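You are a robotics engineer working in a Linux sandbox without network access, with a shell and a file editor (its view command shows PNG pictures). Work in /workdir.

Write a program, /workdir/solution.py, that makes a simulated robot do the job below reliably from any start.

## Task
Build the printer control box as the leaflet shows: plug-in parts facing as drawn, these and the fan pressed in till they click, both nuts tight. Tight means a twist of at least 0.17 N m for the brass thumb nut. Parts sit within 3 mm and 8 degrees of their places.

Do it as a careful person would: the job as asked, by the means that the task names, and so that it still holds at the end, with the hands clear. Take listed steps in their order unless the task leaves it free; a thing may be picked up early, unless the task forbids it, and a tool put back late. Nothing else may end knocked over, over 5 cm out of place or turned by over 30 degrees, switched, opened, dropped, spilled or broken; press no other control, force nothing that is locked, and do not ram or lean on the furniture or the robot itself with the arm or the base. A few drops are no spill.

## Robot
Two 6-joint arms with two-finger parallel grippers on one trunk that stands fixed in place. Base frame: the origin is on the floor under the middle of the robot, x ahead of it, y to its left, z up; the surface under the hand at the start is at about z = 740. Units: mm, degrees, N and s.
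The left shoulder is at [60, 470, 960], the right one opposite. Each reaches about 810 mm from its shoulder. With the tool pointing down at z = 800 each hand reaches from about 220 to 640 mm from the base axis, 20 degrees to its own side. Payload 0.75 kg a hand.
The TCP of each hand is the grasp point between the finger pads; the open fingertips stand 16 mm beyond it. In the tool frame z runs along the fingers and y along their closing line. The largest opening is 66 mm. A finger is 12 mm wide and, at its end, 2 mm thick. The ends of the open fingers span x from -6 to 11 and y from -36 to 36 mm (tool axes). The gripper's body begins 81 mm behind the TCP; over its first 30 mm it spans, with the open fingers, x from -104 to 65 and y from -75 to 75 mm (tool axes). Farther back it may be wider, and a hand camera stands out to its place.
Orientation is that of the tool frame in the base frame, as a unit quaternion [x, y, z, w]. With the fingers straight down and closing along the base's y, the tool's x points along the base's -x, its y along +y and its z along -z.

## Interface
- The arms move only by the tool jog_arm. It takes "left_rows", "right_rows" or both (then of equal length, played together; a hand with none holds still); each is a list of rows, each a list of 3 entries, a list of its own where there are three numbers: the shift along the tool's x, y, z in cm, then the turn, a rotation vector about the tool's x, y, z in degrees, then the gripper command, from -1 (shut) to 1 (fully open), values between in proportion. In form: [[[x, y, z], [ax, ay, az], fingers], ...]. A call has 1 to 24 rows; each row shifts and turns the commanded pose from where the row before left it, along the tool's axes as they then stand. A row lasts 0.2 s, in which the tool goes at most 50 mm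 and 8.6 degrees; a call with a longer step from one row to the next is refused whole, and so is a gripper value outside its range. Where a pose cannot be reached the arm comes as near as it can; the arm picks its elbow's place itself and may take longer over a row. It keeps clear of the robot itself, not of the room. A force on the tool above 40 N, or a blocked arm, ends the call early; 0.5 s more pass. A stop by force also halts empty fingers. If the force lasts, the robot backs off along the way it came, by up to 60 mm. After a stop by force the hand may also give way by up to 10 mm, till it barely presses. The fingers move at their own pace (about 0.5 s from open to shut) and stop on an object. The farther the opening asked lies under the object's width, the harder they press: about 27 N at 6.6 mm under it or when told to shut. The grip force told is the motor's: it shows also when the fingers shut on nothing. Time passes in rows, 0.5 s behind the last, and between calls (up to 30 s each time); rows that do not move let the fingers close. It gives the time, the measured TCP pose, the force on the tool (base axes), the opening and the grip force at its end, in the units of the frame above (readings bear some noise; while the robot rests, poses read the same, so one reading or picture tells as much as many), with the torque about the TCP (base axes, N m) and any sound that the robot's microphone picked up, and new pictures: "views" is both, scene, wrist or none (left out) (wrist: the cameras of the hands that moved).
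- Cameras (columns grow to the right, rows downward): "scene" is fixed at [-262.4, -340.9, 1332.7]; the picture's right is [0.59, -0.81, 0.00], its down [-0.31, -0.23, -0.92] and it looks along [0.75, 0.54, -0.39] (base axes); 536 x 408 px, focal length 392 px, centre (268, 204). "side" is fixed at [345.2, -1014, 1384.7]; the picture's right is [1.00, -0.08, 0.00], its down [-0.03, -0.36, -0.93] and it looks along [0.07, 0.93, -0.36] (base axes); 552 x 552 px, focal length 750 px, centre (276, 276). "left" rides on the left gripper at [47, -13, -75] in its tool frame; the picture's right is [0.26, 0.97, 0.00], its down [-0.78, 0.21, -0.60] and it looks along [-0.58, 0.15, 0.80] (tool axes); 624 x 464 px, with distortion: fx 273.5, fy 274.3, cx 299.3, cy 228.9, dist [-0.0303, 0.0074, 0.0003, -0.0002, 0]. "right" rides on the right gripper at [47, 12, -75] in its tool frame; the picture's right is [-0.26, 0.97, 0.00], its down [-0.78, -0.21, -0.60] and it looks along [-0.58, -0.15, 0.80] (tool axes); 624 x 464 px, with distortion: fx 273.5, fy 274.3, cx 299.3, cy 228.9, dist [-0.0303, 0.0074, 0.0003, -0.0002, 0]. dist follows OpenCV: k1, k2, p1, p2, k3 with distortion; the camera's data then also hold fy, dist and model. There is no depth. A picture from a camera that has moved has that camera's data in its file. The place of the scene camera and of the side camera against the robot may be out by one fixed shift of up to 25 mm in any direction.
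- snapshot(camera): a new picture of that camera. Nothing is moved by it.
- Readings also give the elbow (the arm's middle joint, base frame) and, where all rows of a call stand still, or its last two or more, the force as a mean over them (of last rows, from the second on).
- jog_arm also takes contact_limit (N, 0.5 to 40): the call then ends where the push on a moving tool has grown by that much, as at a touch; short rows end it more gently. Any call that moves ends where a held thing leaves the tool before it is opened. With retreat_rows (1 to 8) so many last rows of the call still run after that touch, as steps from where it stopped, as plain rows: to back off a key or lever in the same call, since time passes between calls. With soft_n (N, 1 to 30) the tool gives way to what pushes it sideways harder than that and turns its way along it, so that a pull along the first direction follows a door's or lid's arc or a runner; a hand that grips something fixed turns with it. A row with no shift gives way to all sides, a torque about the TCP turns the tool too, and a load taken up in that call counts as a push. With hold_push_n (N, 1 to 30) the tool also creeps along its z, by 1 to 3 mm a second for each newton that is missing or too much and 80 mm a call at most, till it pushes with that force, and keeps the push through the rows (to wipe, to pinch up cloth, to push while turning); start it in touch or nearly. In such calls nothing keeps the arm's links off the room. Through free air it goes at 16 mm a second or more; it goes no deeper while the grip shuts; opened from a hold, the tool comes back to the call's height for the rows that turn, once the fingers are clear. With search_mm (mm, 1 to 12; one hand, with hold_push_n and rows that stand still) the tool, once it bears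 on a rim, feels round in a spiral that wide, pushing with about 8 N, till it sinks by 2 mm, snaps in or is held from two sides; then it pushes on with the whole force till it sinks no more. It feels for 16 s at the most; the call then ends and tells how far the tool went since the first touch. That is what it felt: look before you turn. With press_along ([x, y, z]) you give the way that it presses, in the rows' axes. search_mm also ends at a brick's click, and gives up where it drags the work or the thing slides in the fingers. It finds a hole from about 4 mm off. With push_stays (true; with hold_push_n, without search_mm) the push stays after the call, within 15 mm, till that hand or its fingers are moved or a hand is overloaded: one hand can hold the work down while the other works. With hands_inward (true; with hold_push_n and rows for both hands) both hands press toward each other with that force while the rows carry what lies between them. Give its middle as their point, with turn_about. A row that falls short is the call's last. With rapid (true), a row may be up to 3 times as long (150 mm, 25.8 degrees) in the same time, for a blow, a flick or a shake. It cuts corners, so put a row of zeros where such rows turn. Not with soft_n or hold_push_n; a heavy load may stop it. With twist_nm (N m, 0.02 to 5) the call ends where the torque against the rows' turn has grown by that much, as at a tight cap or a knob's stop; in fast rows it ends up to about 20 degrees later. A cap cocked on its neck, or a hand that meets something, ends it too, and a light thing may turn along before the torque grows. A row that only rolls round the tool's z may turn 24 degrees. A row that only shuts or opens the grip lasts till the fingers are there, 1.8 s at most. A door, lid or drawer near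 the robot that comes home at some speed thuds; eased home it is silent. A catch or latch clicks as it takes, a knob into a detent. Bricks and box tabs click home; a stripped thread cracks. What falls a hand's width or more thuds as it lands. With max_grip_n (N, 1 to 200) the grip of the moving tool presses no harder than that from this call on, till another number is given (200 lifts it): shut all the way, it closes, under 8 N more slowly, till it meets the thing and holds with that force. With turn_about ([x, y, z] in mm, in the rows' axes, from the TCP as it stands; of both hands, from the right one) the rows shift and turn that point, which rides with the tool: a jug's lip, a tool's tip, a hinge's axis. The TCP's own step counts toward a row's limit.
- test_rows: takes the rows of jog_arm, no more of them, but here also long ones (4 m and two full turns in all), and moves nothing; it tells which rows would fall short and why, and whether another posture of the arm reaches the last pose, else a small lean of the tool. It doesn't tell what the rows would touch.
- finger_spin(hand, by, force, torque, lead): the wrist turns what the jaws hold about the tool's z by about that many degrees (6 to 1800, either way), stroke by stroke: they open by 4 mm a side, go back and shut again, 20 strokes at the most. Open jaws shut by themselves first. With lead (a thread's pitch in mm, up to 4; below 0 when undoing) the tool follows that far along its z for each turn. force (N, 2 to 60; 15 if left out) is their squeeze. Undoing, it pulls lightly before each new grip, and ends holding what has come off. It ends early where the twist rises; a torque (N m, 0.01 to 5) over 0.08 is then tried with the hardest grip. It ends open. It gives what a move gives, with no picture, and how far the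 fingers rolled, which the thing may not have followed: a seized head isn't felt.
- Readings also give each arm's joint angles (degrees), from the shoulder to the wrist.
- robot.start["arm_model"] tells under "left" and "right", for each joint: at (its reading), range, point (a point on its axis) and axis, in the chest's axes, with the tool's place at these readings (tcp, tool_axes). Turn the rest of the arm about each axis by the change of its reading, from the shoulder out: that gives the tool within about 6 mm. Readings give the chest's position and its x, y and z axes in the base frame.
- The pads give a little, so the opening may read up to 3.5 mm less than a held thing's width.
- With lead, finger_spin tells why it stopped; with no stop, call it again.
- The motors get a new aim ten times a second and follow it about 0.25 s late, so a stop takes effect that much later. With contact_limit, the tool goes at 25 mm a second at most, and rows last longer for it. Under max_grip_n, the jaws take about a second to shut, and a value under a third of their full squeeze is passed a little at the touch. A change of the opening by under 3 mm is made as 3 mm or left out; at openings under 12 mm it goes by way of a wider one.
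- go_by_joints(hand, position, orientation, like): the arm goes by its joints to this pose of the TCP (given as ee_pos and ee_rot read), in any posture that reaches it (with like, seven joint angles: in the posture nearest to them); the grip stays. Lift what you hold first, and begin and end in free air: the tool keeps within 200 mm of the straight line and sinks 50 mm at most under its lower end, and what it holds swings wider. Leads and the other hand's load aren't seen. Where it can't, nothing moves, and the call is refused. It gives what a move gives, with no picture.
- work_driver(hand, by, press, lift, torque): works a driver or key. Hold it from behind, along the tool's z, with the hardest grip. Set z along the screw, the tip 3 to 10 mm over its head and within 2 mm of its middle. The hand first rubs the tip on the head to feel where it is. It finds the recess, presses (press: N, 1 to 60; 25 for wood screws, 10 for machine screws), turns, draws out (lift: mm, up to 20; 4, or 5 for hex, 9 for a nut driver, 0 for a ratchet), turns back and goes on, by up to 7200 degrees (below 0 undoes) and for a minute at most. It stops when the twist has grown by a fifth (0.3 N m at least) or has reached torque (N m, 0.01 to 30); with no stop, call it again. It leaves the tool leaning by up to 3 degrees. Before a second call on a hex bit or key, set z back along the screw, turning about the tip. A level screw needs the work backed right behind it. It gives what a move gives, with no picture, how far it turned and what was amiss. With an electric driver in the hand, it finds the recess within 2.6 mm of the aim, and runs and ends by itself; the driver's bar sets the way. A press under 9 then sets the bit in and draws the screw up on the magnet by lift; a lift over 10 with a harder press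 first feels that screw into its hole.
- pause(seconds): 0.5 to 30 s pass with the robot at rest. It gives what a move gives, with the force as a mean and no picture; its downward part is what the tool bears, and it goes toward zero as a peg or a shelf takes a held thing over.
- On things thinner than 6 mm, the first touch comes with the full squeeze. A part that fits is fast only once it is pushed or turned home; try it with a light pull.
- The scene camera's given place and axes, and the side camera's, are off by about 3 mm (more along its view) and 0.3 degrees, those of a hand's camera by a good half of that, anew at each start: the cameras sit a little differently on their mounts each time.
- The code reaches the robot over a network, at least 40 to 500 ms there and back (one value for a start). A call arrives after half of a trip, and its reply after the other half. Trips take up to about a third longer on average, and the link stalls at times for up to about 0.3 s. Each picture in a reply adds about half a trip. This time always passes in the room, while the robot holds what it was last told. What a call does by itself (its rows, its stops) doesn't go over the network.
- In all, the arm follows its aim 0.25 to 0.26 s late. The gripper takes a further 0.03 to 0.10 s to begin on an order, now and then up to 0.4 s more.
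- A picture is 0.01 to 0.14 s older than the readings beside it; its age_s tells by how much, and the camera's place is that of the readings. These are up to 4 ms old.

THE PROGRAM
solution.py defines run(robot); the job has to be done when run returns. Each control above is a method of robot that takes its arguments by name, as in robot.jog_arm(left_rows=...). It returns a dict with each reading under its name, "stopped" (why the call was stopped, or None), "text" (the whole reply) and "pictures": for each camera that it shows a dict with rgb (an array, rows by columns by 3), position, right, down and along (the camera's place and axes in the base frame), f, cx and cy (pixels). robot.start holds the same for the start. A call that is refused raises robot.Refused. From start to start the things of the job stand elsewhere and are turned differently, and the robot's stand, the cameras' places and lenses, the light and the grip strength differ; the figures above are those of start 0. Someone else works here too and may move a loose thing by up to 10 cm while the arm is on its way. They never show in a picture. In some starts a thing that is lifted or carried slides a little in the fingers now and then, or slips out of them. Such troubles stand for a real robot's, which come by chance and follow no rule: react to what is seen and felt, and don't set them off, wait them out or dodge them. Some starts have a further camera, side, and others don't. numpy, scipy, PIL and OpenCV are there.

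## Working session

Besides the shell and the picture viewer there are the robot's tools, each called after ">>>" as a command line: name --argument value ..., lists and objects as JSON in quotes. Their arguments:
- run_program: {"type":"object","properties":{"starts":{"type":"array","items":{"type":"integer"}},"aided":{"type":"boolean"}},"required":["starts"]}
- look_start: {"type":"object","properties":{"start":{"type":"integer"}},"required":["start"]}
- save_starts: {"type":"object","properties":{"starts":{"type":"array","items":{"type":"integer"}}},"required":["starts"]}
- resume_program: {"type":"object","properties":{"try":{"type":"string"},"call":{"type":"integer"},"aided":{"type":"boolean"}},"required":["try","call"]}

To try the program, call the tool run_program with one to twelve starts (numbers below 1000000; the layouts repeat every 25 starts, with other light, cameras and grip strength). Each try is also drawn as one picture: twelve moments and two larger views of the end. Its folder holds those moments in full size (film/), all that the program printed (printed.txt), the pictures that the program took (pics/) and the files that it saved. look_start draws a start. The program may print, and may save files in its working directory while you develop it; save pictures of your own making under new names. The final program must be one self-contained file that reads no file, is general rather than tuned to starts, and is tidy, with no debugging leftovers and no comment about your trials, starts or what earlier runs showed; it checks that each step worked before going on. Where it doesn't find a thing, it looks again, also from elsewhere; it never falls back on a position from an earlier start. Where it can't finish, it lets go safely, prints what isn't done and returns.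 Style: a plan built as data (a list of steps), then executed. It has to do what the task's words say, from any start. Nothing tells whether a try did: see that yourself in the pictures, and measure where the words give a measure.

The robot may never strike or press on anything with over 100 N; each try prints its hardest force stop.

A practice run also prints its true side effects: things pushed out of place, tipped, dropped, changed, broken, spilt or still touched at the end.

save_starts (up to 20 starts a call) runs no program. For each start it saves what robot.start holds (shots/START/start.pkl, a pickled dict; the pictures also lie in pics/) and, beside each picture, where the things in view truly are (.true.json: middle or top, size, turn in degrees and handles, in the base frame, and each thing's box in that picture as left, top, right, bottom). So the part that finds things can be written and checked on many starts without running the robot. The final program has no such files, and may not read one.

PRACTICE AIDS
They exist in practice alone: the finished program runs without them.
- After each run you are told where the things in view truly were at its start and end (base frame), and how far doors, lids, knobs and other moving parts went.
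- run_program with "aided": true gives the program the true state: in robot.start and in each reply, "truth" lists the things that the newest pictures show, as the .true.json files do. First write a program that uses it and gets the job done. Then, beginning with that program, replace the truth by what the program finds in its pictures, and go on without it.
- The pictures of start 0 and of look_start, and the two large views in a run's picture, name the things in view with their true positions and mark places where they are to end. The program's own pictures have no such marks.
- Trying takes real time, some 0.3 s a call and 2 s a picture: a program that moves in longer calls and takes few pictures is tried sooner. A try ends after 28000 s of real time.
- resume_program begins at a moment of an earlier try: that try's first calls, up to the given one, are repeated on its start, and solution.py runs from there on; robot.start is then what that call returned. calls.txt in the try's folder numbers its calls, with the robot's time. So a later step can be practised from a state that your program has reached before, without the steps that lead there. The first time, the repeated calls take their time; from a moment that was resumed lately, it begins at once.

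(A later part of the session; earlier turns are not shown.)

View /workdir/v/a.png

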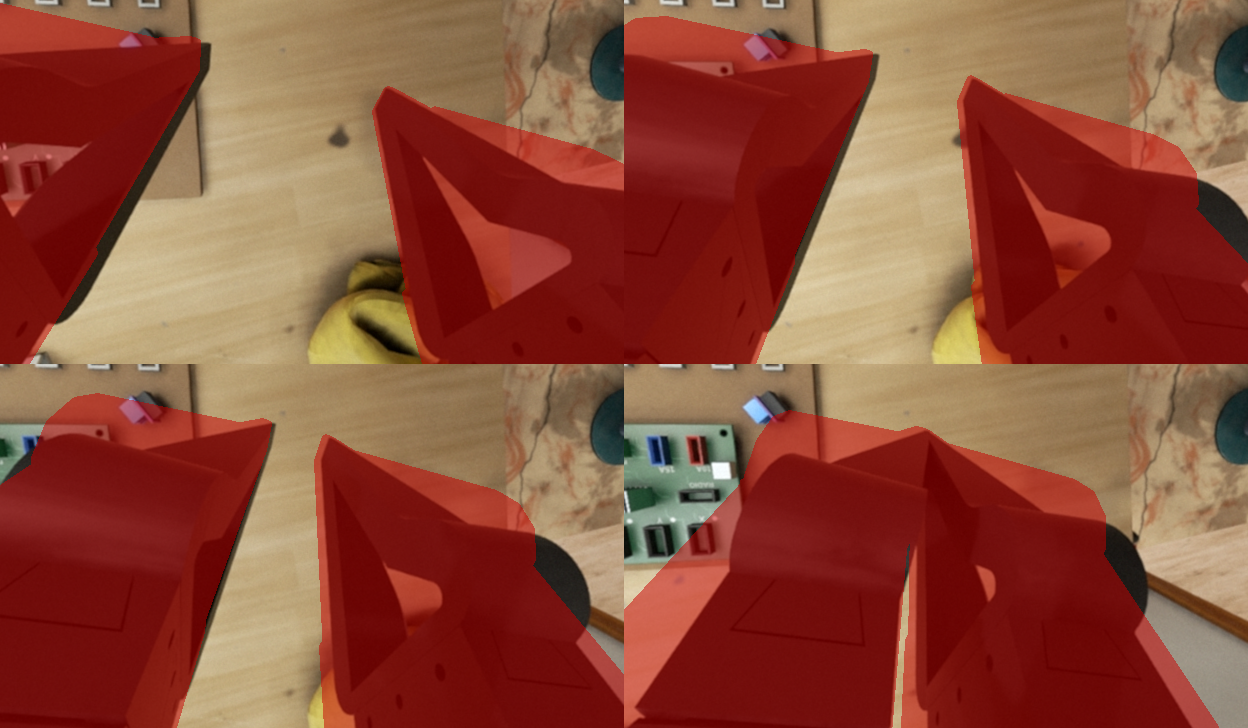

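```bash
cd /workdir && ls && wc -l src/*.py exp/*.py
```

```text
crop.py
crops.py
exp
ld.py
lst.py
mont.py
pics
runs
shots
solution.py
src
start0
truth0.pkl
v
  126 src/a_geom.py
  253 src/b_vision.py
   85 src/c_models.py
   60 src/d_camera.py
   24 exp/e1.py
   32 exp/e2.py
   28 exp/e3.py
   26 exp/e4.py
   72 exp/lib0.py
   42 exp/lib1.py
   35 exp/m1.py
   36 exp/m2.py
   41 exp/m3.py
   22 exp/m4.py
  118 exp/vt.py
 1000 total
```

```bash
cd /workdir && cat src/a_geom.py src/b_vision.py
```

```text
"""Builds the printer control box with two soft arms, steered by the hand cameras.

Lengths are in mm, angles in degrees, and poses are 4 x 4 matrices.
"""
import itertools

import cv2
import numpy as np
from scipy.spatial import ConvexHull, cKDTree
from scipy.spatial.transform import Rotation

# ---------------------------------------------------------------- geometry

UP = np.array([0.0, 0.0, 1.0])


def pose(position=(0, 0, 0), rotation=None):
    T = np.eye(4)
    T[:3, 3] = position
    if rotation is not None:
        T[:3, :3] = rotation
    return T


def shift(x=0.0, y=0.0, z=0.0):
    return pose((x, y, z))


def turn(x=0.0, y=0.0, z=0.0):
    """The pose that is turned by this rotation vector."""
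    return pose(rotation=cv2.Rodrigues(np.radians([x, y, z]))[0])


def rotvec(T):
    return Rotation.from_matrix(T[:3, :3]).as_rotvec(degrees=True)


def inverse(T):
    return pose(-T[:3, :3].T @ T[:3, 3], T[:3, :3].T)


def carry(T, points):
    """Points given in the frame T, in the frame that T is given in."""
    return np.asarray(points, float) @ T[:3, :3].T + T[:3, 3]


def nudge(T, twist):
    """T shifted by twist[:3] and turned about its own origin by twist[3:], in the outer axes."""
    return pose(T[:3, 3] + twist[:3], (turn(*twist[3:]) @ T)[:3, :3])


def gap(A, B):
    """The twist that nudges A to B."""
    return np.r_[B[:3, 3] - A[:3, 3], rotvec(B[:3, :3] @ A[:3, :3].T)]


def unit(v):
    return v / np.maximum(np.linalg.norm(v, axis=-1, keepdims=True), 1e-9)


def norm(v):
    return np.linalg.norm(v, axis=-1)


def angle(u, v):
    return np.degrees(np.arccos(np.clip(unit(u) @ unit(v), -1, 1)))


def heading(v):
    return np.degrees(np.arctan2(v[1], v[0]))


def wrap(degrees):
    return (degrees + 180) % 360 - 180


# ---------------------------------------------------------------- kinematics

ELBOW_OFFSET, UPPER_ARM, FOREARM, HAND = 59.55, 300.0, 300.0, 199.7


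class Chain:
    """One arm: waist, shoulder, elbow, forearm roll, wrist pitch, wrist roll."""

    def __init__(self, shoulder, sense):
        self.shoulder, self.sense = shoulder, sense

    def frames(self, q):
        """The frame of each joint, and last that of the tool."""
        s = self.sense
        links = [pose(self.shoulder) @ turn(z=s * q[0]), turn(y=q[1]),
                 shift(ELBOW_OFFSET, 0, UPPER_ARM) @ turn(y=q[2]),
                 shift(z=FOREARM) @ turn(z=s * q[3]), turn(y=q[4]), turn(z=s * q[5]), shift(z=HAND)]
        return list(itertools.accumulate(links, np.matmul))

    def forward(self, q):
        return self.frames(q)[-1]

    def jacobian(self, q, point=(0, 0, 0)):
        """Shift (mm) of a point of the tool and turn (degrees) for one degree of each joint."""
        frames = self.frames(q)
        axes = np.array([F[:3, 1] if j in (1, 2, 4) else self.sense * F[:3, 2]
                         for j, F in enumerate(frames[:6])])
        levers = carry(frames[-1], point) - np.array([F[:3, 3] for F in frames[:6]])
        return np.c_[np.radians(np.cross(axes, levers)), axes].T

    def solve(self, T):
        """Joint angles for one pose or a stack of poses, elbow up and wrist bent down."""
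        R = T[..., :3, :3]
        wrist = T[..., :3, 3] - HAND * R[..., 2] - self.shoulder
        upper, crook = np.hypot(ELBOW_OFFSET, UPPER_ARM), np.arctan2(ELBOW_OFFSET, UPPER_ARM)
        waist = np.arctan2(wrist[..., 1], wrist[..., 0])
        bend = np.arccos(np.clip((norm(wrist) ** 2 - upper ** 2 - FOREARM ** 2)
                                 / (2 * upper * FOREARM), -1, 1))
        lift = (np.arctan2(norm(wrist[..., :2]), wrist[..., 2])
                - np.arctan2(FOREARM * np.sin(bend), upper + FOREARM * np.cos(bend)))
        cw, sw = np.cos(waist)[..., None], np.sin(waist)[..., None]
        cf, sf = np.cos(lift + bend)[..., None], np.sin(lift + bend)[..., None]
        outward = cw * R[..., 0, :] + sw * R[..., 1, :]
        x = cf * outward - sf * R[..., 2, :]
        y = cw * R[..., 1, :] - sw * R[..., 0, :]
        z = sf * outward + cf * R[..., 2, :]
        s = self.sense
        return np.degrees(np.stack([
            s * waist, lift - crook, bend + crook, s * np.arctan2(y[..., 2], x[..., 2]),
            np.arccos(np.clip(z[..., 2], -1, 1)), s * np.arctan2(z[..., 1], -z[..., 0])], axis=-1))


# ---------------------------------------------------------------- pictures and shapes

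# What each material looks like, from shade to glare, once the bench is balanced to BENCH_COLOUR.
BENCH_COLOUR = np.array([190.0, 155.0, 110.0])
PALETTE = {
    "wood": [(190, 155, 110), (150, 115, 85), (110, 82, 58), (75, 55, 38), (215, 185, 145)],
    "black": [(20, 20, 20), (45, 43, 42), (75, 72, 72), (105, 105, 108)],
    "grey": [(130, 128, 125), (170, 168, 165), (215, 213, 210), (245, 245, 245)],
    "blue": [(10, 20, 45), (20, 55, 110), (35, 85, 180), (75, 140, 230), (130, 170, 235)],
    "purple": [(95, 45, 140), (70, 35, 90), (120, 85, 125)],
    "red": [(200, 40, 35), (130, 25, 20), (230, 120, 120)],
    "green": [(30, 90, 50), (70, 130, 90), (60, 170, 80), (110, 200, 130), (130, 165, 135)],
    "orange": [(225, 115, 50), (160, 65, 30), (240, 150, 90)],
    "brass": [(175, 140, 55), (120, 90, 30), (245, 210, 100), (85, 55, 15)],
}
COLOUR = {name: k for k, name in enumerate(PALETTE)}


def colour_table():
    """The chance of each material for every colour, in steps of four levels."""
    def features(rgb):
        r, g, b = np.log(np.asarray(rgb, float) + 20).T
        return np.c_[(r - g) / 0.07, (b - g) / 0.07, (r + g + b) / 0.75]

    grid = features(np.indices((64, 64, 64)).reshape(3, -1).T * 4 + 2)
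    distances = np.array([cKDTree(features(swatches)).query(grid)[0] for swatches in PALETTE.values()]).T
    weights = (1 + distances ** 2 / 4) ** -4
    return (weights / weights.sum(1, keepdims=True)).astype(np.float32).reshape(64, 64, 64, -1)


CHANCES = colour_table()


class Shape:
    """A thing made of convex solids, each given as (colour, corner points)."""

    def __init__(self, solids, spacing=1.0):
        self.solids = solids
        self.faces, normals, colours, edges = [], [], [], {}
        for number, (colour, corners) in enumerate(solids):
            for plane in np.unique(np.round(ConvexHull(corners).equations, 4) + 0.0, axis=0):
                ring = np.flatnonzero(np.abs(corners @ plane[:3] + plane[3]) < 0.02)
                spokes = corners[ring] - corners[ring].mean(0)
                ring = ring[np.argsort(np.arctan2(spokes @ np.cross(plane[:3], spokes[0]), spokes @ spokes[0]))]
                for a, b in zip(ring, np.roll(ring, -1)):
                    edge = edges.setdefault((number, min(a, b), max(a, b)), [corners[a], corners[b]])
                    edge.append(len(self.faces))
                self.faces.append(corners[ring])
                normals.append(plane[:3])
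                colours.append(COLOUR[colour])
        self.normals, self.colours = np.array(normals), np.array(colours)
        self.anchors = np.array([face[0] for face in self.faces])
        self.corners = np.concatenate(self.faces)
        self.starts = np.cumsum([0] + [len(face) for face in self.faces])
        points, tangents, sides = [], [], []
        for a, b, *pair in edges.values():
            count = int(round(norm(b - a) / spacing))
            for k in range(count):
                points.append(a + (b - a) * (k + 0.5) / count)
                tangents.append(unit(b - a))
                sides.append((pair[0], pair[-1]))
        self.points, self.tangents, self.sides = np.array(points), np.array(tangents), np.array(sides)


def box(colour, x, y, z):
    """A block from its three ranges; a single number is a width about zero."""
    spans = [(-s / 2, s / 2) if np.isscalar(s) else s for s in (x, y, z)]
    return colour, np.array(list(itertools.product(*spans)), float)


def prism(colour, x, y, z, radius, sides=12):
    angles = 2 * np.pi * np.arange(sides) / sides
    return colour, np.array([(x + radius * np.cos(a), y + radius * np.sin(a), h) for a in angles for h in z])


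def frame(colour, x, y, z, length, width, wall):
    """Four walls round a pocket of this length and width."""
    a, b = length / 2, width / 2
    return ([box(colour, sorted((x + s * a, x + s * (a + wall))), (y - b - wall, y + b + wall), z) for s in (-1, 1)]
            + [box(colour, (x - a, x + a), sorted((y + s * b, y + s * (b + wall))), z) for s in (-1, 1)])


class Lens:
    def __init__(self, picture):
        self.height, self.width = picture["rgb"].shape[:2]
        self.focal = np.array([picture["f"], picture.get("fy", picture["f"])])
        self.centre = np.array([picture["cx"], picture["cy"]])
        matrix = np.array([[self.focal[0], 0, self.centre[0]], [0, self.focal[1], self.centre[1]], [0, 0, 1]])
        self.maps = cv2.initUndistortRectifyMap(matrix, np.array(picture.get("dist", np.zeros(5)), float), None,
                                                matrix, (self.width, self.height), cv2.CV_32FC1)
        self.rays = self.ray(np.dstack(np.meshgrid(np.arange(self.width), np.arange(self.height)))).astype(np.float32)

    def straighten(self, rgb):
        return cv2.remap(rgb, *self.maps, cv2.INTER_CUBIC, borderMode=cv2.BORDER_REPLICATE)

    def project(self, points):
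        return points[..., :2] / np.maximum(points[..., 2:], 5.0) * self.focal + self.centre

    def ray(self, pixels):
        flat = (np.asarray(pixels) - self.centre) / self.focal
        return np.concatenate([flat, np.ones_like(flat[..., :1])], axis=-1)

    def render(self, shape, T):
        """Nearness (1 / depth) and face number (-1 for none) at each pixel; T is in the camera's frame."""
        nearness = np.zeros((self.height, self.width), np.float32)
        faces = np.full(nearness.shape, -1, np.int16)
        pixels = self.project(carry(T, shape.corners))
        normals = shape.normals @ T[:3, :3].T
        offsets = np.sum(normals * carry(T, shape.anchors), axis=1)
        low = np.maximum(np.floor(np.minimum.reduceat(pixels, shape.starts[:-1])), 0).astype(int)
        high = np.minimum(np.maximum.reduceat(pixels, shape.starts[:-1]) + 2, (self.width, self.height)).astype(int)
        for k in np.flatnonzero((offsets < -0.5) & (high > low).all(1)):
            window = np.s_[low[k, 1]:high[k, 1], low[k, 0]:high[k, 0]]
            inside = np.zeros(faces[window].shape, np.uint8)
            ring = pixels[shape.starts[k]:shape.starts[k + 1]] - low[k]
            cv2.fillConvexPoly(inside, np.round(ring * 16).astype(np.int32), 1, shift=4)
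            near = self.rays[window] @ (normals[k] / offsets[k]).astype(np.float32)
            front = (inside > 0) & (near > nearness[window])
            nearness[window][front] = near[front]
            faces[window][front] = k
        return nearness, faces


def sample(image, pixels, mode=cv2.INTER_LINEAR):
    pixels = np.asarray(pixels, np.float32)
    return cv2.remap(image, pixels[..., 0], pixels[..., 1], mode, borderMode=cv2.BORDER_REPLICATE)


def spread(position, rotation):
    """A pose covariance from standard deviations, each one number or three."""
    return np.diag(np.r_[np.ones(3) * position, np.ones(3) * rotation] ** 2)


def turned(covariance, T):
    both = np.kron(np.eye(2), T[:3, :3])
    return both @ covariance @ both.T


class Fit:
    """A pose, its covariance, and how well the picture bears it out."""

    def __init__(self, T, covariance, edges=0.0, colours=0.0, area=0):
        self.T, self.covariance = T, covariance
        self.edges, self.colours, self.area = edges, colours, area

    def moved(self, by):
        return Fit(by @ self.T, turned(self.covariance, by), self.edges, self.colours, self.area)

    @property
    def merit(self):
        return (self.colours - 0.35) * self.area * (0.3 + self.edges)


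class View:
    """One picture of a hand camera. Poses go in and out in the frame that `camera` is given in."""

    def __init__(self, lens, rgb, camera, hidden):
        self.lens, self.camera, self.hidden = lens, camera, hidden
        self.image = cv2.GaussianBlur(rgb.astype(np.float32), (0, 0), 0.6)
        level = np.clip(self.image / 4, 0, 63).astype(np.int32)
        self.chance = CHANCES.reshape(64 ** 3, -1)[level @ np.array([64 * 64, 64, 1], np.int32)]

    def pixels(self, points):
        return self.lens.project(carry(inverse(self.camera), points))

    def on_level(self, pixels, height):
        rays = self.lens.ray(pixels) @ self.camera[:3, :3].T
        return self.camera[:3, 3] + rays * (height - self.camera[2, 3]) / np.minimum(rays[..., 2:], -1e-3)

    def shows(self, pixels, margin=3):
        size = np.array([self.lens.width, self.lens.height])
        spots = np.clip(np.round(pixels).astype(int), 0, size - 1)
        return ((pixels > margin) & (pixels < size - 1 - margin)).all(-1) & ~self.hidden[spots[..., 1], spots[..., 0]]

    def outline(self, shape, local):
        """The edge points in sight, their pixels and normals, and the faces on their two sides."""
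        nearness, faces = self.lens.render(shape, local)
        points = carry(local, shape.points)
        pixels = self.lens.project(points)
        along = self.lens.project(points + 0.1 * shape.tangents @ local[:3, :3].T) - pixels
        normals = unit(along[:, ::-1] * (1, -1))
        beside = pixels[:, None] + normals[:, None] * [[-1.3], [1.3]]
        flanks = sample(faces, beside, cv2.INTER_NEAREST)
        a, b = flanks.T
        seen = (self.shows(pixels) & (flanks[:, :, None] == shape.sides[:, None]).any((1, 2))
                & (sample(nearness, beside, cv2.INTER_NEAREST).min(1) * (points[:, 2] - 1) < 1)
                & ((np.minimum(a, b) < 0) | (shape.colours[a] != shape.colours[b])
                   | (np.sum(shape.normals[a] * shape.normals[b], axis=1) < 0.8)))
        return shape.points[seen], pixels[seen], normals[seen], flanks[seen]

    def colour_borders(self, pixels, normals, colours, reach):
        """How far along each normal the first colour gives way to the second (-1: anything else)."""
        steps = np.arange(-reach - 2.5, reach + 3)
        spots = np.round(pixels[:, None] + normals[:, None] * steps[:, None]).astype(int)
        rows, columns = np.clip(spots[..., 1], 0, self.lens.height - 1), np.clip(spots[..., 0], 0, self.lens.width - 1)
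        a, b = (self.chance[rows, columns, side[:, None]] for side in colours.T)
        contrast = np.where(colours[:, :1] < 0, 1 - b, a) - np.where(colours[:, 1:] < 0, 1 - a, b)
        response = np.lib.stride_tricks.sliding_window_view(contrast, 6, axis=1) @ (np.array([1, 2, 2, -2, -2, -1]) / 10)
        offsets = np.arange(-reach, reach + 1)
        best = np.argmax(response * np.exp(-0.5 * (offsets / reach) ** 2), axis=1)
        strength = np.clip(2 * response[np.arange(len(best)), best] - 0.3, 0, 1)
        return offsets[best], strength

    def sharp_borders(self, pixels, normals, reach):
        """How far along each normal the nearest clear edge lies, to a fraction of a pixel."""
        steps = np.arange(-reach - 1, reach + 1.1, 0.5)
        profile = sample(self.image, pixels[:, None] + normals[:, None] * steps[:, None])
        slope = norm(profile[:, 2:] - profile[:, :-2])
        before, here, after = slope[:, :-2], slope[:, 1:-1], slope[:, 2:]
        peaks = (here > before) & (here >= after)
        best = np.argmax(peaks * np.minimum(here, 30) * np.exp(-0.5 * (steps[2:-2] / reach) ** 2), axis=1)
        before, here, after, found = (v[np.arange(len(best)), best] for v in (before, here, after, peaks))
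        offsets = steps[2:-2][best] + 0.25 * (before - after) / np.minimum(before - 2 * here + after, -1e-3)
        return offsets * found, np.clip((here - 3) / 8, 0, 1) * found

    def agreement(self, shape, T):
        """The share of the thing's pixels that have the right colour, and their number."""
        faces = self.lens.render(shape, inverse(self.camera) @ T)[1]
        rows, columns = np.nonzero((faces >= 0) & ~self.hidden)
        if not len(rows):
            return 0.0, 0
        return float(self.chance[rows, columns, shape.colours[faces[rows, columns]]].mean()), len(rows)

    def fit(self, shape, T, covariance, reaches=(8, 5, 3, 2, 2), start=None):
        """Slides the shape onto the picture: first by colours, at two pixels and less by edges."""
        back = inverse(self.camera)
        expected, prior = back @ T, np.linalg.inv(turned(covariance, back))
        local = expected if start is None else back @ start
        for reach in reaches:
            points, pixels, normals, flanks = self.outline(shape, local)
            if len(points) < 12:
                return Fit(T, covariance)
            if reach > 2:
                colours = np.where(flanks < 0, -1, shape.colours[flanks])
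                offsets, strength = self.colour_borders(pixels, normals, colours, reach)
            else:
                offsets, strength = self.sharp_borders(pixels, normals, reach)
            targets = pixels + normals * offsets[:, None]
            worth = 12 / np.sqrt(len(points))
            for round_ in range(4):
                seen = carry(local, points)
                misses = np.sum((targets - self.lens.project(seen)) * normals, axis=1)
                push = normals * self.lens.focal / seen[:, 2:]
                push = np.c_[push, -np.sum(push * seen[:, :2], axis=1) / seen[:, 2]]
                J = np.c_[push, np.radians(np.cross(seen - local[:3, 3], push))]
                weights = worth * strength / (1 + (misses * (1 + round_) / reach) ** 2)
                knowledge = J.T @ (J * weights[:, None]) + prior
                local = nudge(local, np.linalg.solve(knowledge, J.T @ (weights * misses) + prior @ gap(local, expected)))
        edges = float(np.mean(strength * (np.abs(misses) < 0.8)))
        return Fit(local, np.linalg.inv(knowledge), edges,
                   *self.agreement(shape, self.camera @ local)).moved(self.camera)
```

```bash
cd /workdir && cat src/c_models.py src/d_camera.py ld.py exp/vt.py
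```

```text
# ---------------------------------------------------------------- the things of the job
# Each thing has its origin in the middle of its underside (the main board: of its upper face),
# x to the right as drawn in the leaflet, y to the back and z up.

PEGS = [(-64, 44), (64, 14), (-64, -44), (64, -44)]
POSTS = [(-83, 0), (83, 0)]
SOCKET_DEPTH = 6.0
SOCKETS = {  # colour, x, y, pocket along x, pocket along y
    "X": ("black", -42, 32, 8.6, 18.6), "Y": ("black", -14, 32, 8.6, 18.6),
    "Z": ("black", 14, 32, 8.6, 18.6), "E": ("black", 42, 32, 8.6, 18.6),
    "RADIO": ("black", -45, 0, 18.6, 5.0),
    "10A": ("red", -48, -32, 4.4, 15.6), "15A": ("blue", -24, -32, 4.4, 15.6),
    "POWER": ("green", 8, -34, 19.6, 8.6), "HEAT": ("orange", 42, -34, 10.6, 8.6),
}


def board_solids():
    solids = [box("green", 140, 100, (-1.6, 0)), box("grey", 26, 14, (0, 20)), box("black", (30, 44), 14, (0, 1)),
              box("grey", (-70, -58), (-24, -12), (0, 7))]
    solids += [prism("grey", 57, y, (0, 9), 3.4) for y in (-8.5, -20.5)]
    solids += [prism("wood", x, y, (0, 0.05), 2.75, 8) for x, y in PEGS]
    for colour, x, y, length, width in SOCKETS.values():
        solids += frame(colour, x, y, (0, SOCKET_DEPTH), length, width, 2)
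    return solids


def case_solids():
    solids = [box("black", 184, 109, (0, 4))] + frame("black", 0, 0, (0, 14), 184, 109, 3)
    for x, y in POSTS:
        solids += [prism("black", x, y, (4, 44), 6), prism("grey", x, y, (44, 57.5), 3)]
    for x, y in PEGS:
        solids += [prism("brass", x, y, (4, 10), 4.5, 6), prism("grey", x, y, (10, 15.5), 2, 6)]
    return solids


def hood_solids():
    solids = [box("grey", 190, 115, (0, 33)), prism("black", 0, 0, (33, 33.05), 17.5, 16)]
    solids += frame("grey", 0, 0, (33, 42), 40.6, 40.6, 3)
    return solids + [prism("black", x, y, (33, 33.05), 3.7) for x, y in POSTS]


def fuse_solids(colour):
    blades = [box("grey", 3.9, sorted((s * 1.9, s * 7)), (0.5, 8)) for s in (-1, 1)]
    return [box(colour, 3.8, 14.5, (0, 8)), box(colour, 5, 19, (8, 19))] + blades


def plug_solids(colour, length):
    return [box(colour, length - 2, 8, (0, 8)), box(colour, length, 12, (8, 21))]


def fan_solids():
    dots = [prism("grey", x, y, (20, 20.1), 2, 8) for x in (-16, 16) for y in (-16, 16)]
    return [box("black", 40, 40, (0, 20)), prism("grey", 0, 0, (20, 20.1), 7.1, 16)] + dots


SHAPES = {
    "case": Shape(case_solids(), 2.0),
    "main board": Shape(board_solids(), 2.0),
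    "hood": Shape(hood_solids(), 2.0),
    "driver": Shape([box("black", 7.8, 17.8, (0.2, 9.2)), box("purple", 15, 20.6, (9.2, 10.8)),
                     box("blue", 14, (-4, 10), (10.8, 21))]),
    "radio": Shape([box("black", 18, 4.4, (0, 8)), box("black", 21, 1.8, (8, 28)),
                    box("grey", 14, (-3.5, -0.9), (11, 21))]),
    "red fuse": Shape(fuse_solids("red")),
    "blue fuse": Shape(fuse_solids("blue")),
    "green plug": Shape(plug_solids("green", 21)),
    "orange plug": Shape(plug_solids("orange", 12)),
    "nut": Shape([prism("brass", 0, 0, (0, 4), 7), prism("brass", 0, 0, (4, 14), 12),
                  prism("black", 0, 0, (14, 14.05), 3.25)]),
    "fan": Shape(fan_solids(), 1.5),
}

# A finger in the tool's frame, y counted from its gripping face.
FINGER_TIP = np.array([3.9, 0.0, 16.6])
FINGER_EDGES = [((-1, 0.05, 16.6), (8.8, 0.1, 16.6), 8), ((-1, 0.05, 16.6), (-21.4, 5.7, -40), 16),
                ((8.8, 2.1, 16.6), (14.1, 13.9, -10), 16)]
FINGER_HULLS = [
    np.array([(-1, 0, 16.6), (8.8, 0, 16.6), (-1, 2.1, 16.6), (8.8, 2.1, 16.6),
              (-21.4, 5.7, -40), (-21.4, 27, -40), (20, 5.7, -40), (20, 27, -40)]),
    np.array([(18 + 8.5 * np.cos(a), y, -33 + 10 * np.sin(a)) for a in np.arange(12) * np.pi / 6 for y in (4, 25.5)]
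             + [(17, 3, -8), (17, 12, -10)]),
    box("black", (-22, 21), (5, 26), (-66, -38))[1],
]


# ---------------------------------------------------------------- the hand cameras

class Camera:
    """A hand camera: where it sits on the tool, its white balance and what the fingers hide."""

    def __init__(self, picture, tool):
        self.lens = Lens(picture)
        self.told_mount = inverse(tool) @ self.told_pose(picture)
        self.mount = self.told_mount.copy()
        self.gain = np.ones(3)

    @staticmethod
    def told_pose(picture):
        u, _, v = np.linalg.svd(np.array([picture["right"], picture["down"], picture["along"]]).T)
        return pose(picture["position"], u @ v)

    def finger_pixels(self, points, opening, side):
        return self.lens.project(carry(inverse(self.mount), (points + (0, opening / 2, 0)) * (1, side, 1)))

    def hidden(self, opening):
        mask = np.zeros((self.lens.height, self.lens.width), np.uint8)
        for side, hull in itertools.product((-1, 1), FINGER_HULLS):
            corners = np.round(self.finger_pixels(hull, opening, side)).astype(np.int32)
            cv2.fillConvexPoly(mask, cv2.convexHull(corners), 1)
        return cv2.dilate(mask, cv2.getStructuringElement(cv2.MORPH_ELLIPSE, (7, 7))) > 0

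    def calibrate(self, shots):
        """Finds the true mount from the outline of the fingers in (picture, opening) pairs."""
        along = [np.linspace(a, b, count + 4)[2:-2] for a, b, count in FINGER_EDGES]
        points = np.concatenate(along)
        ahead = np.concatenate([line + 0.1 * unit(line[1] - line[0]) for line in along])
        views = [(View(self.lens, rgb * self.gain, self.mount, None), opening) for rgb, opening in shots]
        for reach in (14, 10, 6, 4, 2, 2):
            rows, misses, weights = [], [], []
            for (view, opening), side in itertools.product(views, (-1, 1)):
                pixels = self.finger_pixels(points, opening, side)
                normals = unit((self.finger_pixels(ahead, opening, side) - pixels)[:, ::-1] * (1, -1))
                inward = self.finger_pixels(np.array([[3.0, 4.0, -5.0]]), opening, side) - pixels
                normals *= -np.sign(np.sum(normals * inward, axis=1))[:, None]
                if reach > 2:
                    colours = np.tile([-1, COLOUR["wood"]], (len(pixels), 1))
                    offsets, strength = view.colour_borders(pixels, normals, colours, reach)
                else:
                    offsets, strength = view.sharp_borders(pixels, normals, reach)
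                rows.append(np.array([np.sum((pixels - self.finger_pixels(points + step * (1, side, 1), opening, side))
                                             * normals, axis=1) for step in np.eye(3)]).T)
                misses.append(offsets)
                weights.append(strength)
            J, miss, strength = (np.concatenate(v) for v in (rows, misses, weights))
            step = np.zeros(3)
            for round_ in range(5):
                weight = strength / (1 + ((miss - J @ step) * (1 + round_) / reach) ** 2)
                step = np.linalg.solve(J.T @ (J * weight[:, None]) + np.eye(3), J.T @ (weight * miss))
            self.mount[:3, 3] += step

    def balance(self, rgb, bench):
        """Sets the white balance from the pixels that show the bare bench."""
        self.gain = BENCH_COLOUR / np.median(rgb[bench], axis=0)
import glob
for _f in sorted(glob.glob('/workdir/src/*.py')): exec(compile(open(_f).read(),_f,'exec'))
exec(open('/workdir/exp/vt.py').read())
# offline tools
import pickle,glob,sys,time
np.set_printoptions(suppress=True,linewidth=200,precision=2)
def load(run,i):
    d=pickle.load(open(glob.glob(f'/workdir/runs/{run}*')[0]+f'/r{i:03d}.pkl','rb'))
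    h=[k for k in d['pictures'] if k in('left','right')][0]; p=d['pictures'][h]
    d['h']=h; d['p']=p
    u,_,v=np.linalg.svd(np.array([p['right'],p['down'],p['along']]).T)
    d['C']=pose(p['position'],u@v); d['img']=LENS.straighten(p['rgb'])
    d['q']=np.array(d[h+'_joint angles'])[[0,1,3,4,5,6]]
    d['T']=pose(d[h+'_ee_pos'],Rotation.from_quat(d[h+'_ee_rot']).as_matrix())
    return d
LENS=Lens(pickle.load(open('/workdir/shots/0/start.pkl','rb'))['pictures']['left'])
def samp(img,uv,mode=cv2.INTER_LINEAR):
    uv=uv.astype(np.float32); return cv2.remap(img,uv[...,0],uv[...,1],mode,borderMode=cv2.BORDER_REPLICATE)
def vis_edges(shape,T,mask=None):
    near,faces=LENS.render(shape,T)
    P=carry(T,shape.points); uv=LENS.project(P)
    N=shape.normals@T[:3,:3].T; fr=np.sum(N*carry(T,shape.anchors),1)<0
    ok=fr[shape.sides].any(1)&(uv>3).all(1)&(uv<[620,460]).all(1)
    t=LENS.project(P+0.1*shape.tangents@T[:3,:3].T)-uv; n=unit(t[:,::-1]*[1,-1])
    both=uv[:,None]+n[:,None]*np.array([-1.2,1.2])[:,None]
    nn=samp(near,both,cv2.INTER_NEAREST); ff=samp(faces,both,cv2.INTER_NEAREST)
    ok&=nn.min(1)<1/(P[:,2]-1.0)
    ok&=(ff[:,:,None]==shape.sides[:,None]).any((1,2))
    same=(ff>=0).all(1)&(shape.colours[ff[:,0]]==shape.colours[ff[:,1]])&(np.sum(shape.normals[ff[:,0]]*shape.normals[ff[:,1]],1)>.8)
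    ok&=~same
    if mask is not None: ok&=samp(mask,uv[None],cv2.INTER_NEAREST)[0]==0
    return np.flatnonzero(ok),n[ok]
def seek(img,uv,n,reach):
    s=np.arange(-reach-1,reach+1.01,.5)
    pr=samp(img,uv[:,None]+n[:,None]*s[:,None])
    g=norm(pr[:,2:]-pr[:,:-2]); s=s[1:-1]
    pk=(g[:,1:-1]>=g[:,2:])&(g[:,1:-1]>g[:,:-2])
    sc=pk*np.minimum(g[:,1:-1],30)*np.exp(-.5*(s[1:-1]/reach)**2)
    k=sc.argmax(1)+1; r=np.arange(len(k)); a,b,c=g[r,k-1],g[r,k],g[r,k+1]
    off=s[k]+.25*(a-c)/np.minimum(a-2*b+c,-1e-3)
    w=np.clip((b-3)/10,0,1)*(sc.max(1)>0)
    return uv+n*(off*(w>0))[:,None],w
def jac(P,n,c):
    g=n*LENS.focal/P[:,2:]; g=np.c_[g,-np.sum(g*P[:,:2],1)/P[:,2]]
    return np.c_[g,np.radians(np.cross(P-c,g))]
def efit(shape,T,img,sched=(12,8,5,3,2,2),mask=None):
    img=cv2.GaussianBlur(img.astype(np.float32),(0,0),.6)
    for reach in sched:
        I,n=vis_edges(shape,T,mask)
        if len(I)<10: return T,9,0
        tg,w=seek(img,LENS.project(carry(T,shape.points[I])),n,reach)
        for it in range(4):
            P=carry(T,shape.points[I]); r=np.sum((tg-LENS.project(P))*n,1); J=jac(P,n,T[:3,3])
            ww=w/(1+(r/(reach/(2+it)))**2)
            T=nudge(T,np.linalg.solve(J.T@(J*ww[:,None])+np.eye(6)*.05,J.T@(ww*r)))
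    return T,np.median(np.abs(r[w>.3])),np.mean((np.abs(r)<.7)*w)
def draw(img,shape,T,s=2,mask=None,col=(255,255,0)):
    im=cv2.resize(img,None,fx=s,fy=s,interpolation=cv2.INTER_CUBIC)
    I,n=vis_edges(shape,T,mask)
    for u in LENS.project(carry(T,shape.points[I])): 
        x,y=np.round((u+.5)*s-.5).astype(int); im[y,x]=col
        if s>2: im[y-1:y+1,x-1:x+1]=col
    return im
def rectify(img,T,w,h,z,s):
    X,Y=np.meshgrid((np.arange(w*s)+.5)/s-w/2,h/2-(np.arange(h*s)+.5)/s)
    return samp(img,LENS.project(carry(T,np.dstack([X,Y,X*0+z]))),cv2.INTER_CUBIC)
def grid(im,w,h,s,step=10):
    for x in range(-int(w/2//step)*step,int(w/2)+1,step):
        u=int((x+w/2)*s); im[::4,min(u,im.shape[1]-1)]=(255,255,255); cv2.putText(im,str(x),(u-8,10),0,.35,(255,0,0))
    for y in range(-int(h/2//step)*step,int(h/2)+1,step):
        v=int((h/2-y)*s); im[min(v,im.shape[0]-1),::4]=(255,255,255); cv2.putText(im,str(y),(0,v+4),0,.35,(255,0,0))
    return im
def show(ims,cols,name='a'):
    ims=list(ims)
    while len(ims)%cols: ims.append(ims[0]*0)
    cv2.imwrite(f'/workdir/v/{name}.png',np.vstack([np.hstack(ims[i:i+cols]) for i in range(0,len(ims),cols)])[:,:,::-1])
def truthT(d,name,dz=0):
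    t=[t for t in d['truth'] if t['name']==name][0]
    return pose(t['centre'])@turn(z=t['yaw'])@shift(z=dz)
def fingermask(run,ids):
    m=np.max([load(run,i)['img'].max(2) for i in ids],0); v=np.median([load(run,i)['img'][:,:,0] for i in ids],0)
    return cv2.dilate((v<75).astype(np.uint8),np.ones((9,9),np.uint8))
def corner_map(shape):
    allc=np.concatenate([c for _,c in shape.solids]); st=np.cumsum([0]+[len(c) for _,c in shape.solids])
    own=[]
    for k,(_,c) in enumerate(shape.solids): own+=[k]*len(np.unique(np.round(ConvexHull(c).equations,4)+0.0,axis=0))
    A=[];B=[];Tt=[]
    for p,(f,_) in zip(shape.points,shape.sides):
        ring=shape.faces[f]; nx=np.roll(ring,-1,0); e=norm(ring-p)+norm(nx-p)-norm(nx-ring); k=e.argmin(); c=shape.solids[own[f]][1]
        A.append(st[own[f]]+norm(c-ring[k]).argmin()); B.append(st[own[f]]+norm(c-nx[k]).argmin()); Tt.append(norm(p-ring[k])/norm(nx[k]-ring[k]))
    return np.array(A),np.array(B),np.array(Tt)[:,None]
def bundle(build,par,obs,spacing=1.,sched=(4,3,3,2,2,1.5),damp=.5):
    # obs: list of [img,T,mask]
    par=dict(par); names=list(par)
    for reach in sched:
        sh=Shape(build(**par),spacing); A,B,t=corner_map(sh)
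        def pts(p): c=np.concatenate([c for _,c in build(**p)]); return c[A]*(1-t)+c[B]*t
        P0=pts(par); D=np.stack([(pts({**par,n:par[n]+.01})-P0)/.01 for n in names],-1)
        M=[]
        for o in obs:
            I,n=vis_edges(sh,o[1],o[2]); tg,w=seek(cv2.GaussianBlur(o[0].astype(np.float32),(0,0),.5),LENS.project(carry(o[1],P0[I])),n,reach); M.append((I,n,tg,w))
        x=np.zeros(len(names))
        for it in range(4):
            N=len(names)+6*len(obs); H=np.eye(N)*.05; g=np.zeros(N); H[:len(x),:len(x)]+=np.eye(len(x))*damp; R=[]
            for k,(o,(I,n,tg,w)) in enumerate(zip(obs,M)):
                P=carry(o[1],P0[I]+D[I]@x); r=np.sum((tg-LENS.project(P))*n,1); J=jac(P,n,o[1][:3,3])
                J=np.c_[np.einsum('mi,mip->mp',J[:,:3]@o[1][:3,:3],D[I]),J]; ww=w/(1+(r/(reach/(2+it)))**2)
                ix=np.r_[np.arange(len(x)),len(x)+6*k+np.arange(6)]; H[np.ix_(ix,ix)]+=J.T@(J*ww[:,None]); g[ix]+=J.T@(ww*r); R.append(np.abs(r[w>.3]))
            s=np.linalg.solve(H,g); x+=s[:len(x)]
            for k,o in enumerate(obs): o[1]=nudge(o[1],s[len(x)+6*k:][:6])
        par={n:par[n]+v for n,v in zip(names,x)}
    sd=np.sqrt(np.diag(np.linalg.inv(H)))[:len(x)]
    print('res',np.round([np.median(r) for r in R],2)); print(' '.join(f'{n}={v:.2f}'+('?' if e>.3 else '') for (n,v),e in zip(par.items(),sd)))
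    return par,Shape(build(**par),spacing)
def multi(shape,T,img,mask,n=12,sig=(3,3,3,1,1,1),sched=(8,5,3,2),seed=0):
    rng=np.random.default_rng(seed); best=None
    for k in range(n):
        U,r,f=efit(shape,nudge(T,rng.normal(size=6)*sig*(k>0)),img,sched,mask)
        if best is None or f>best[2]: best=(U,r,f)
    return best
MASK={k:fingermask(k,r) for k,r in(('005_start6',range(7,35)),('005_start1',range(7,31)),('006_start1',range(6,31)),('006_start6',range(6,31)))} if 'NOMASK' not in globals() else {}
```

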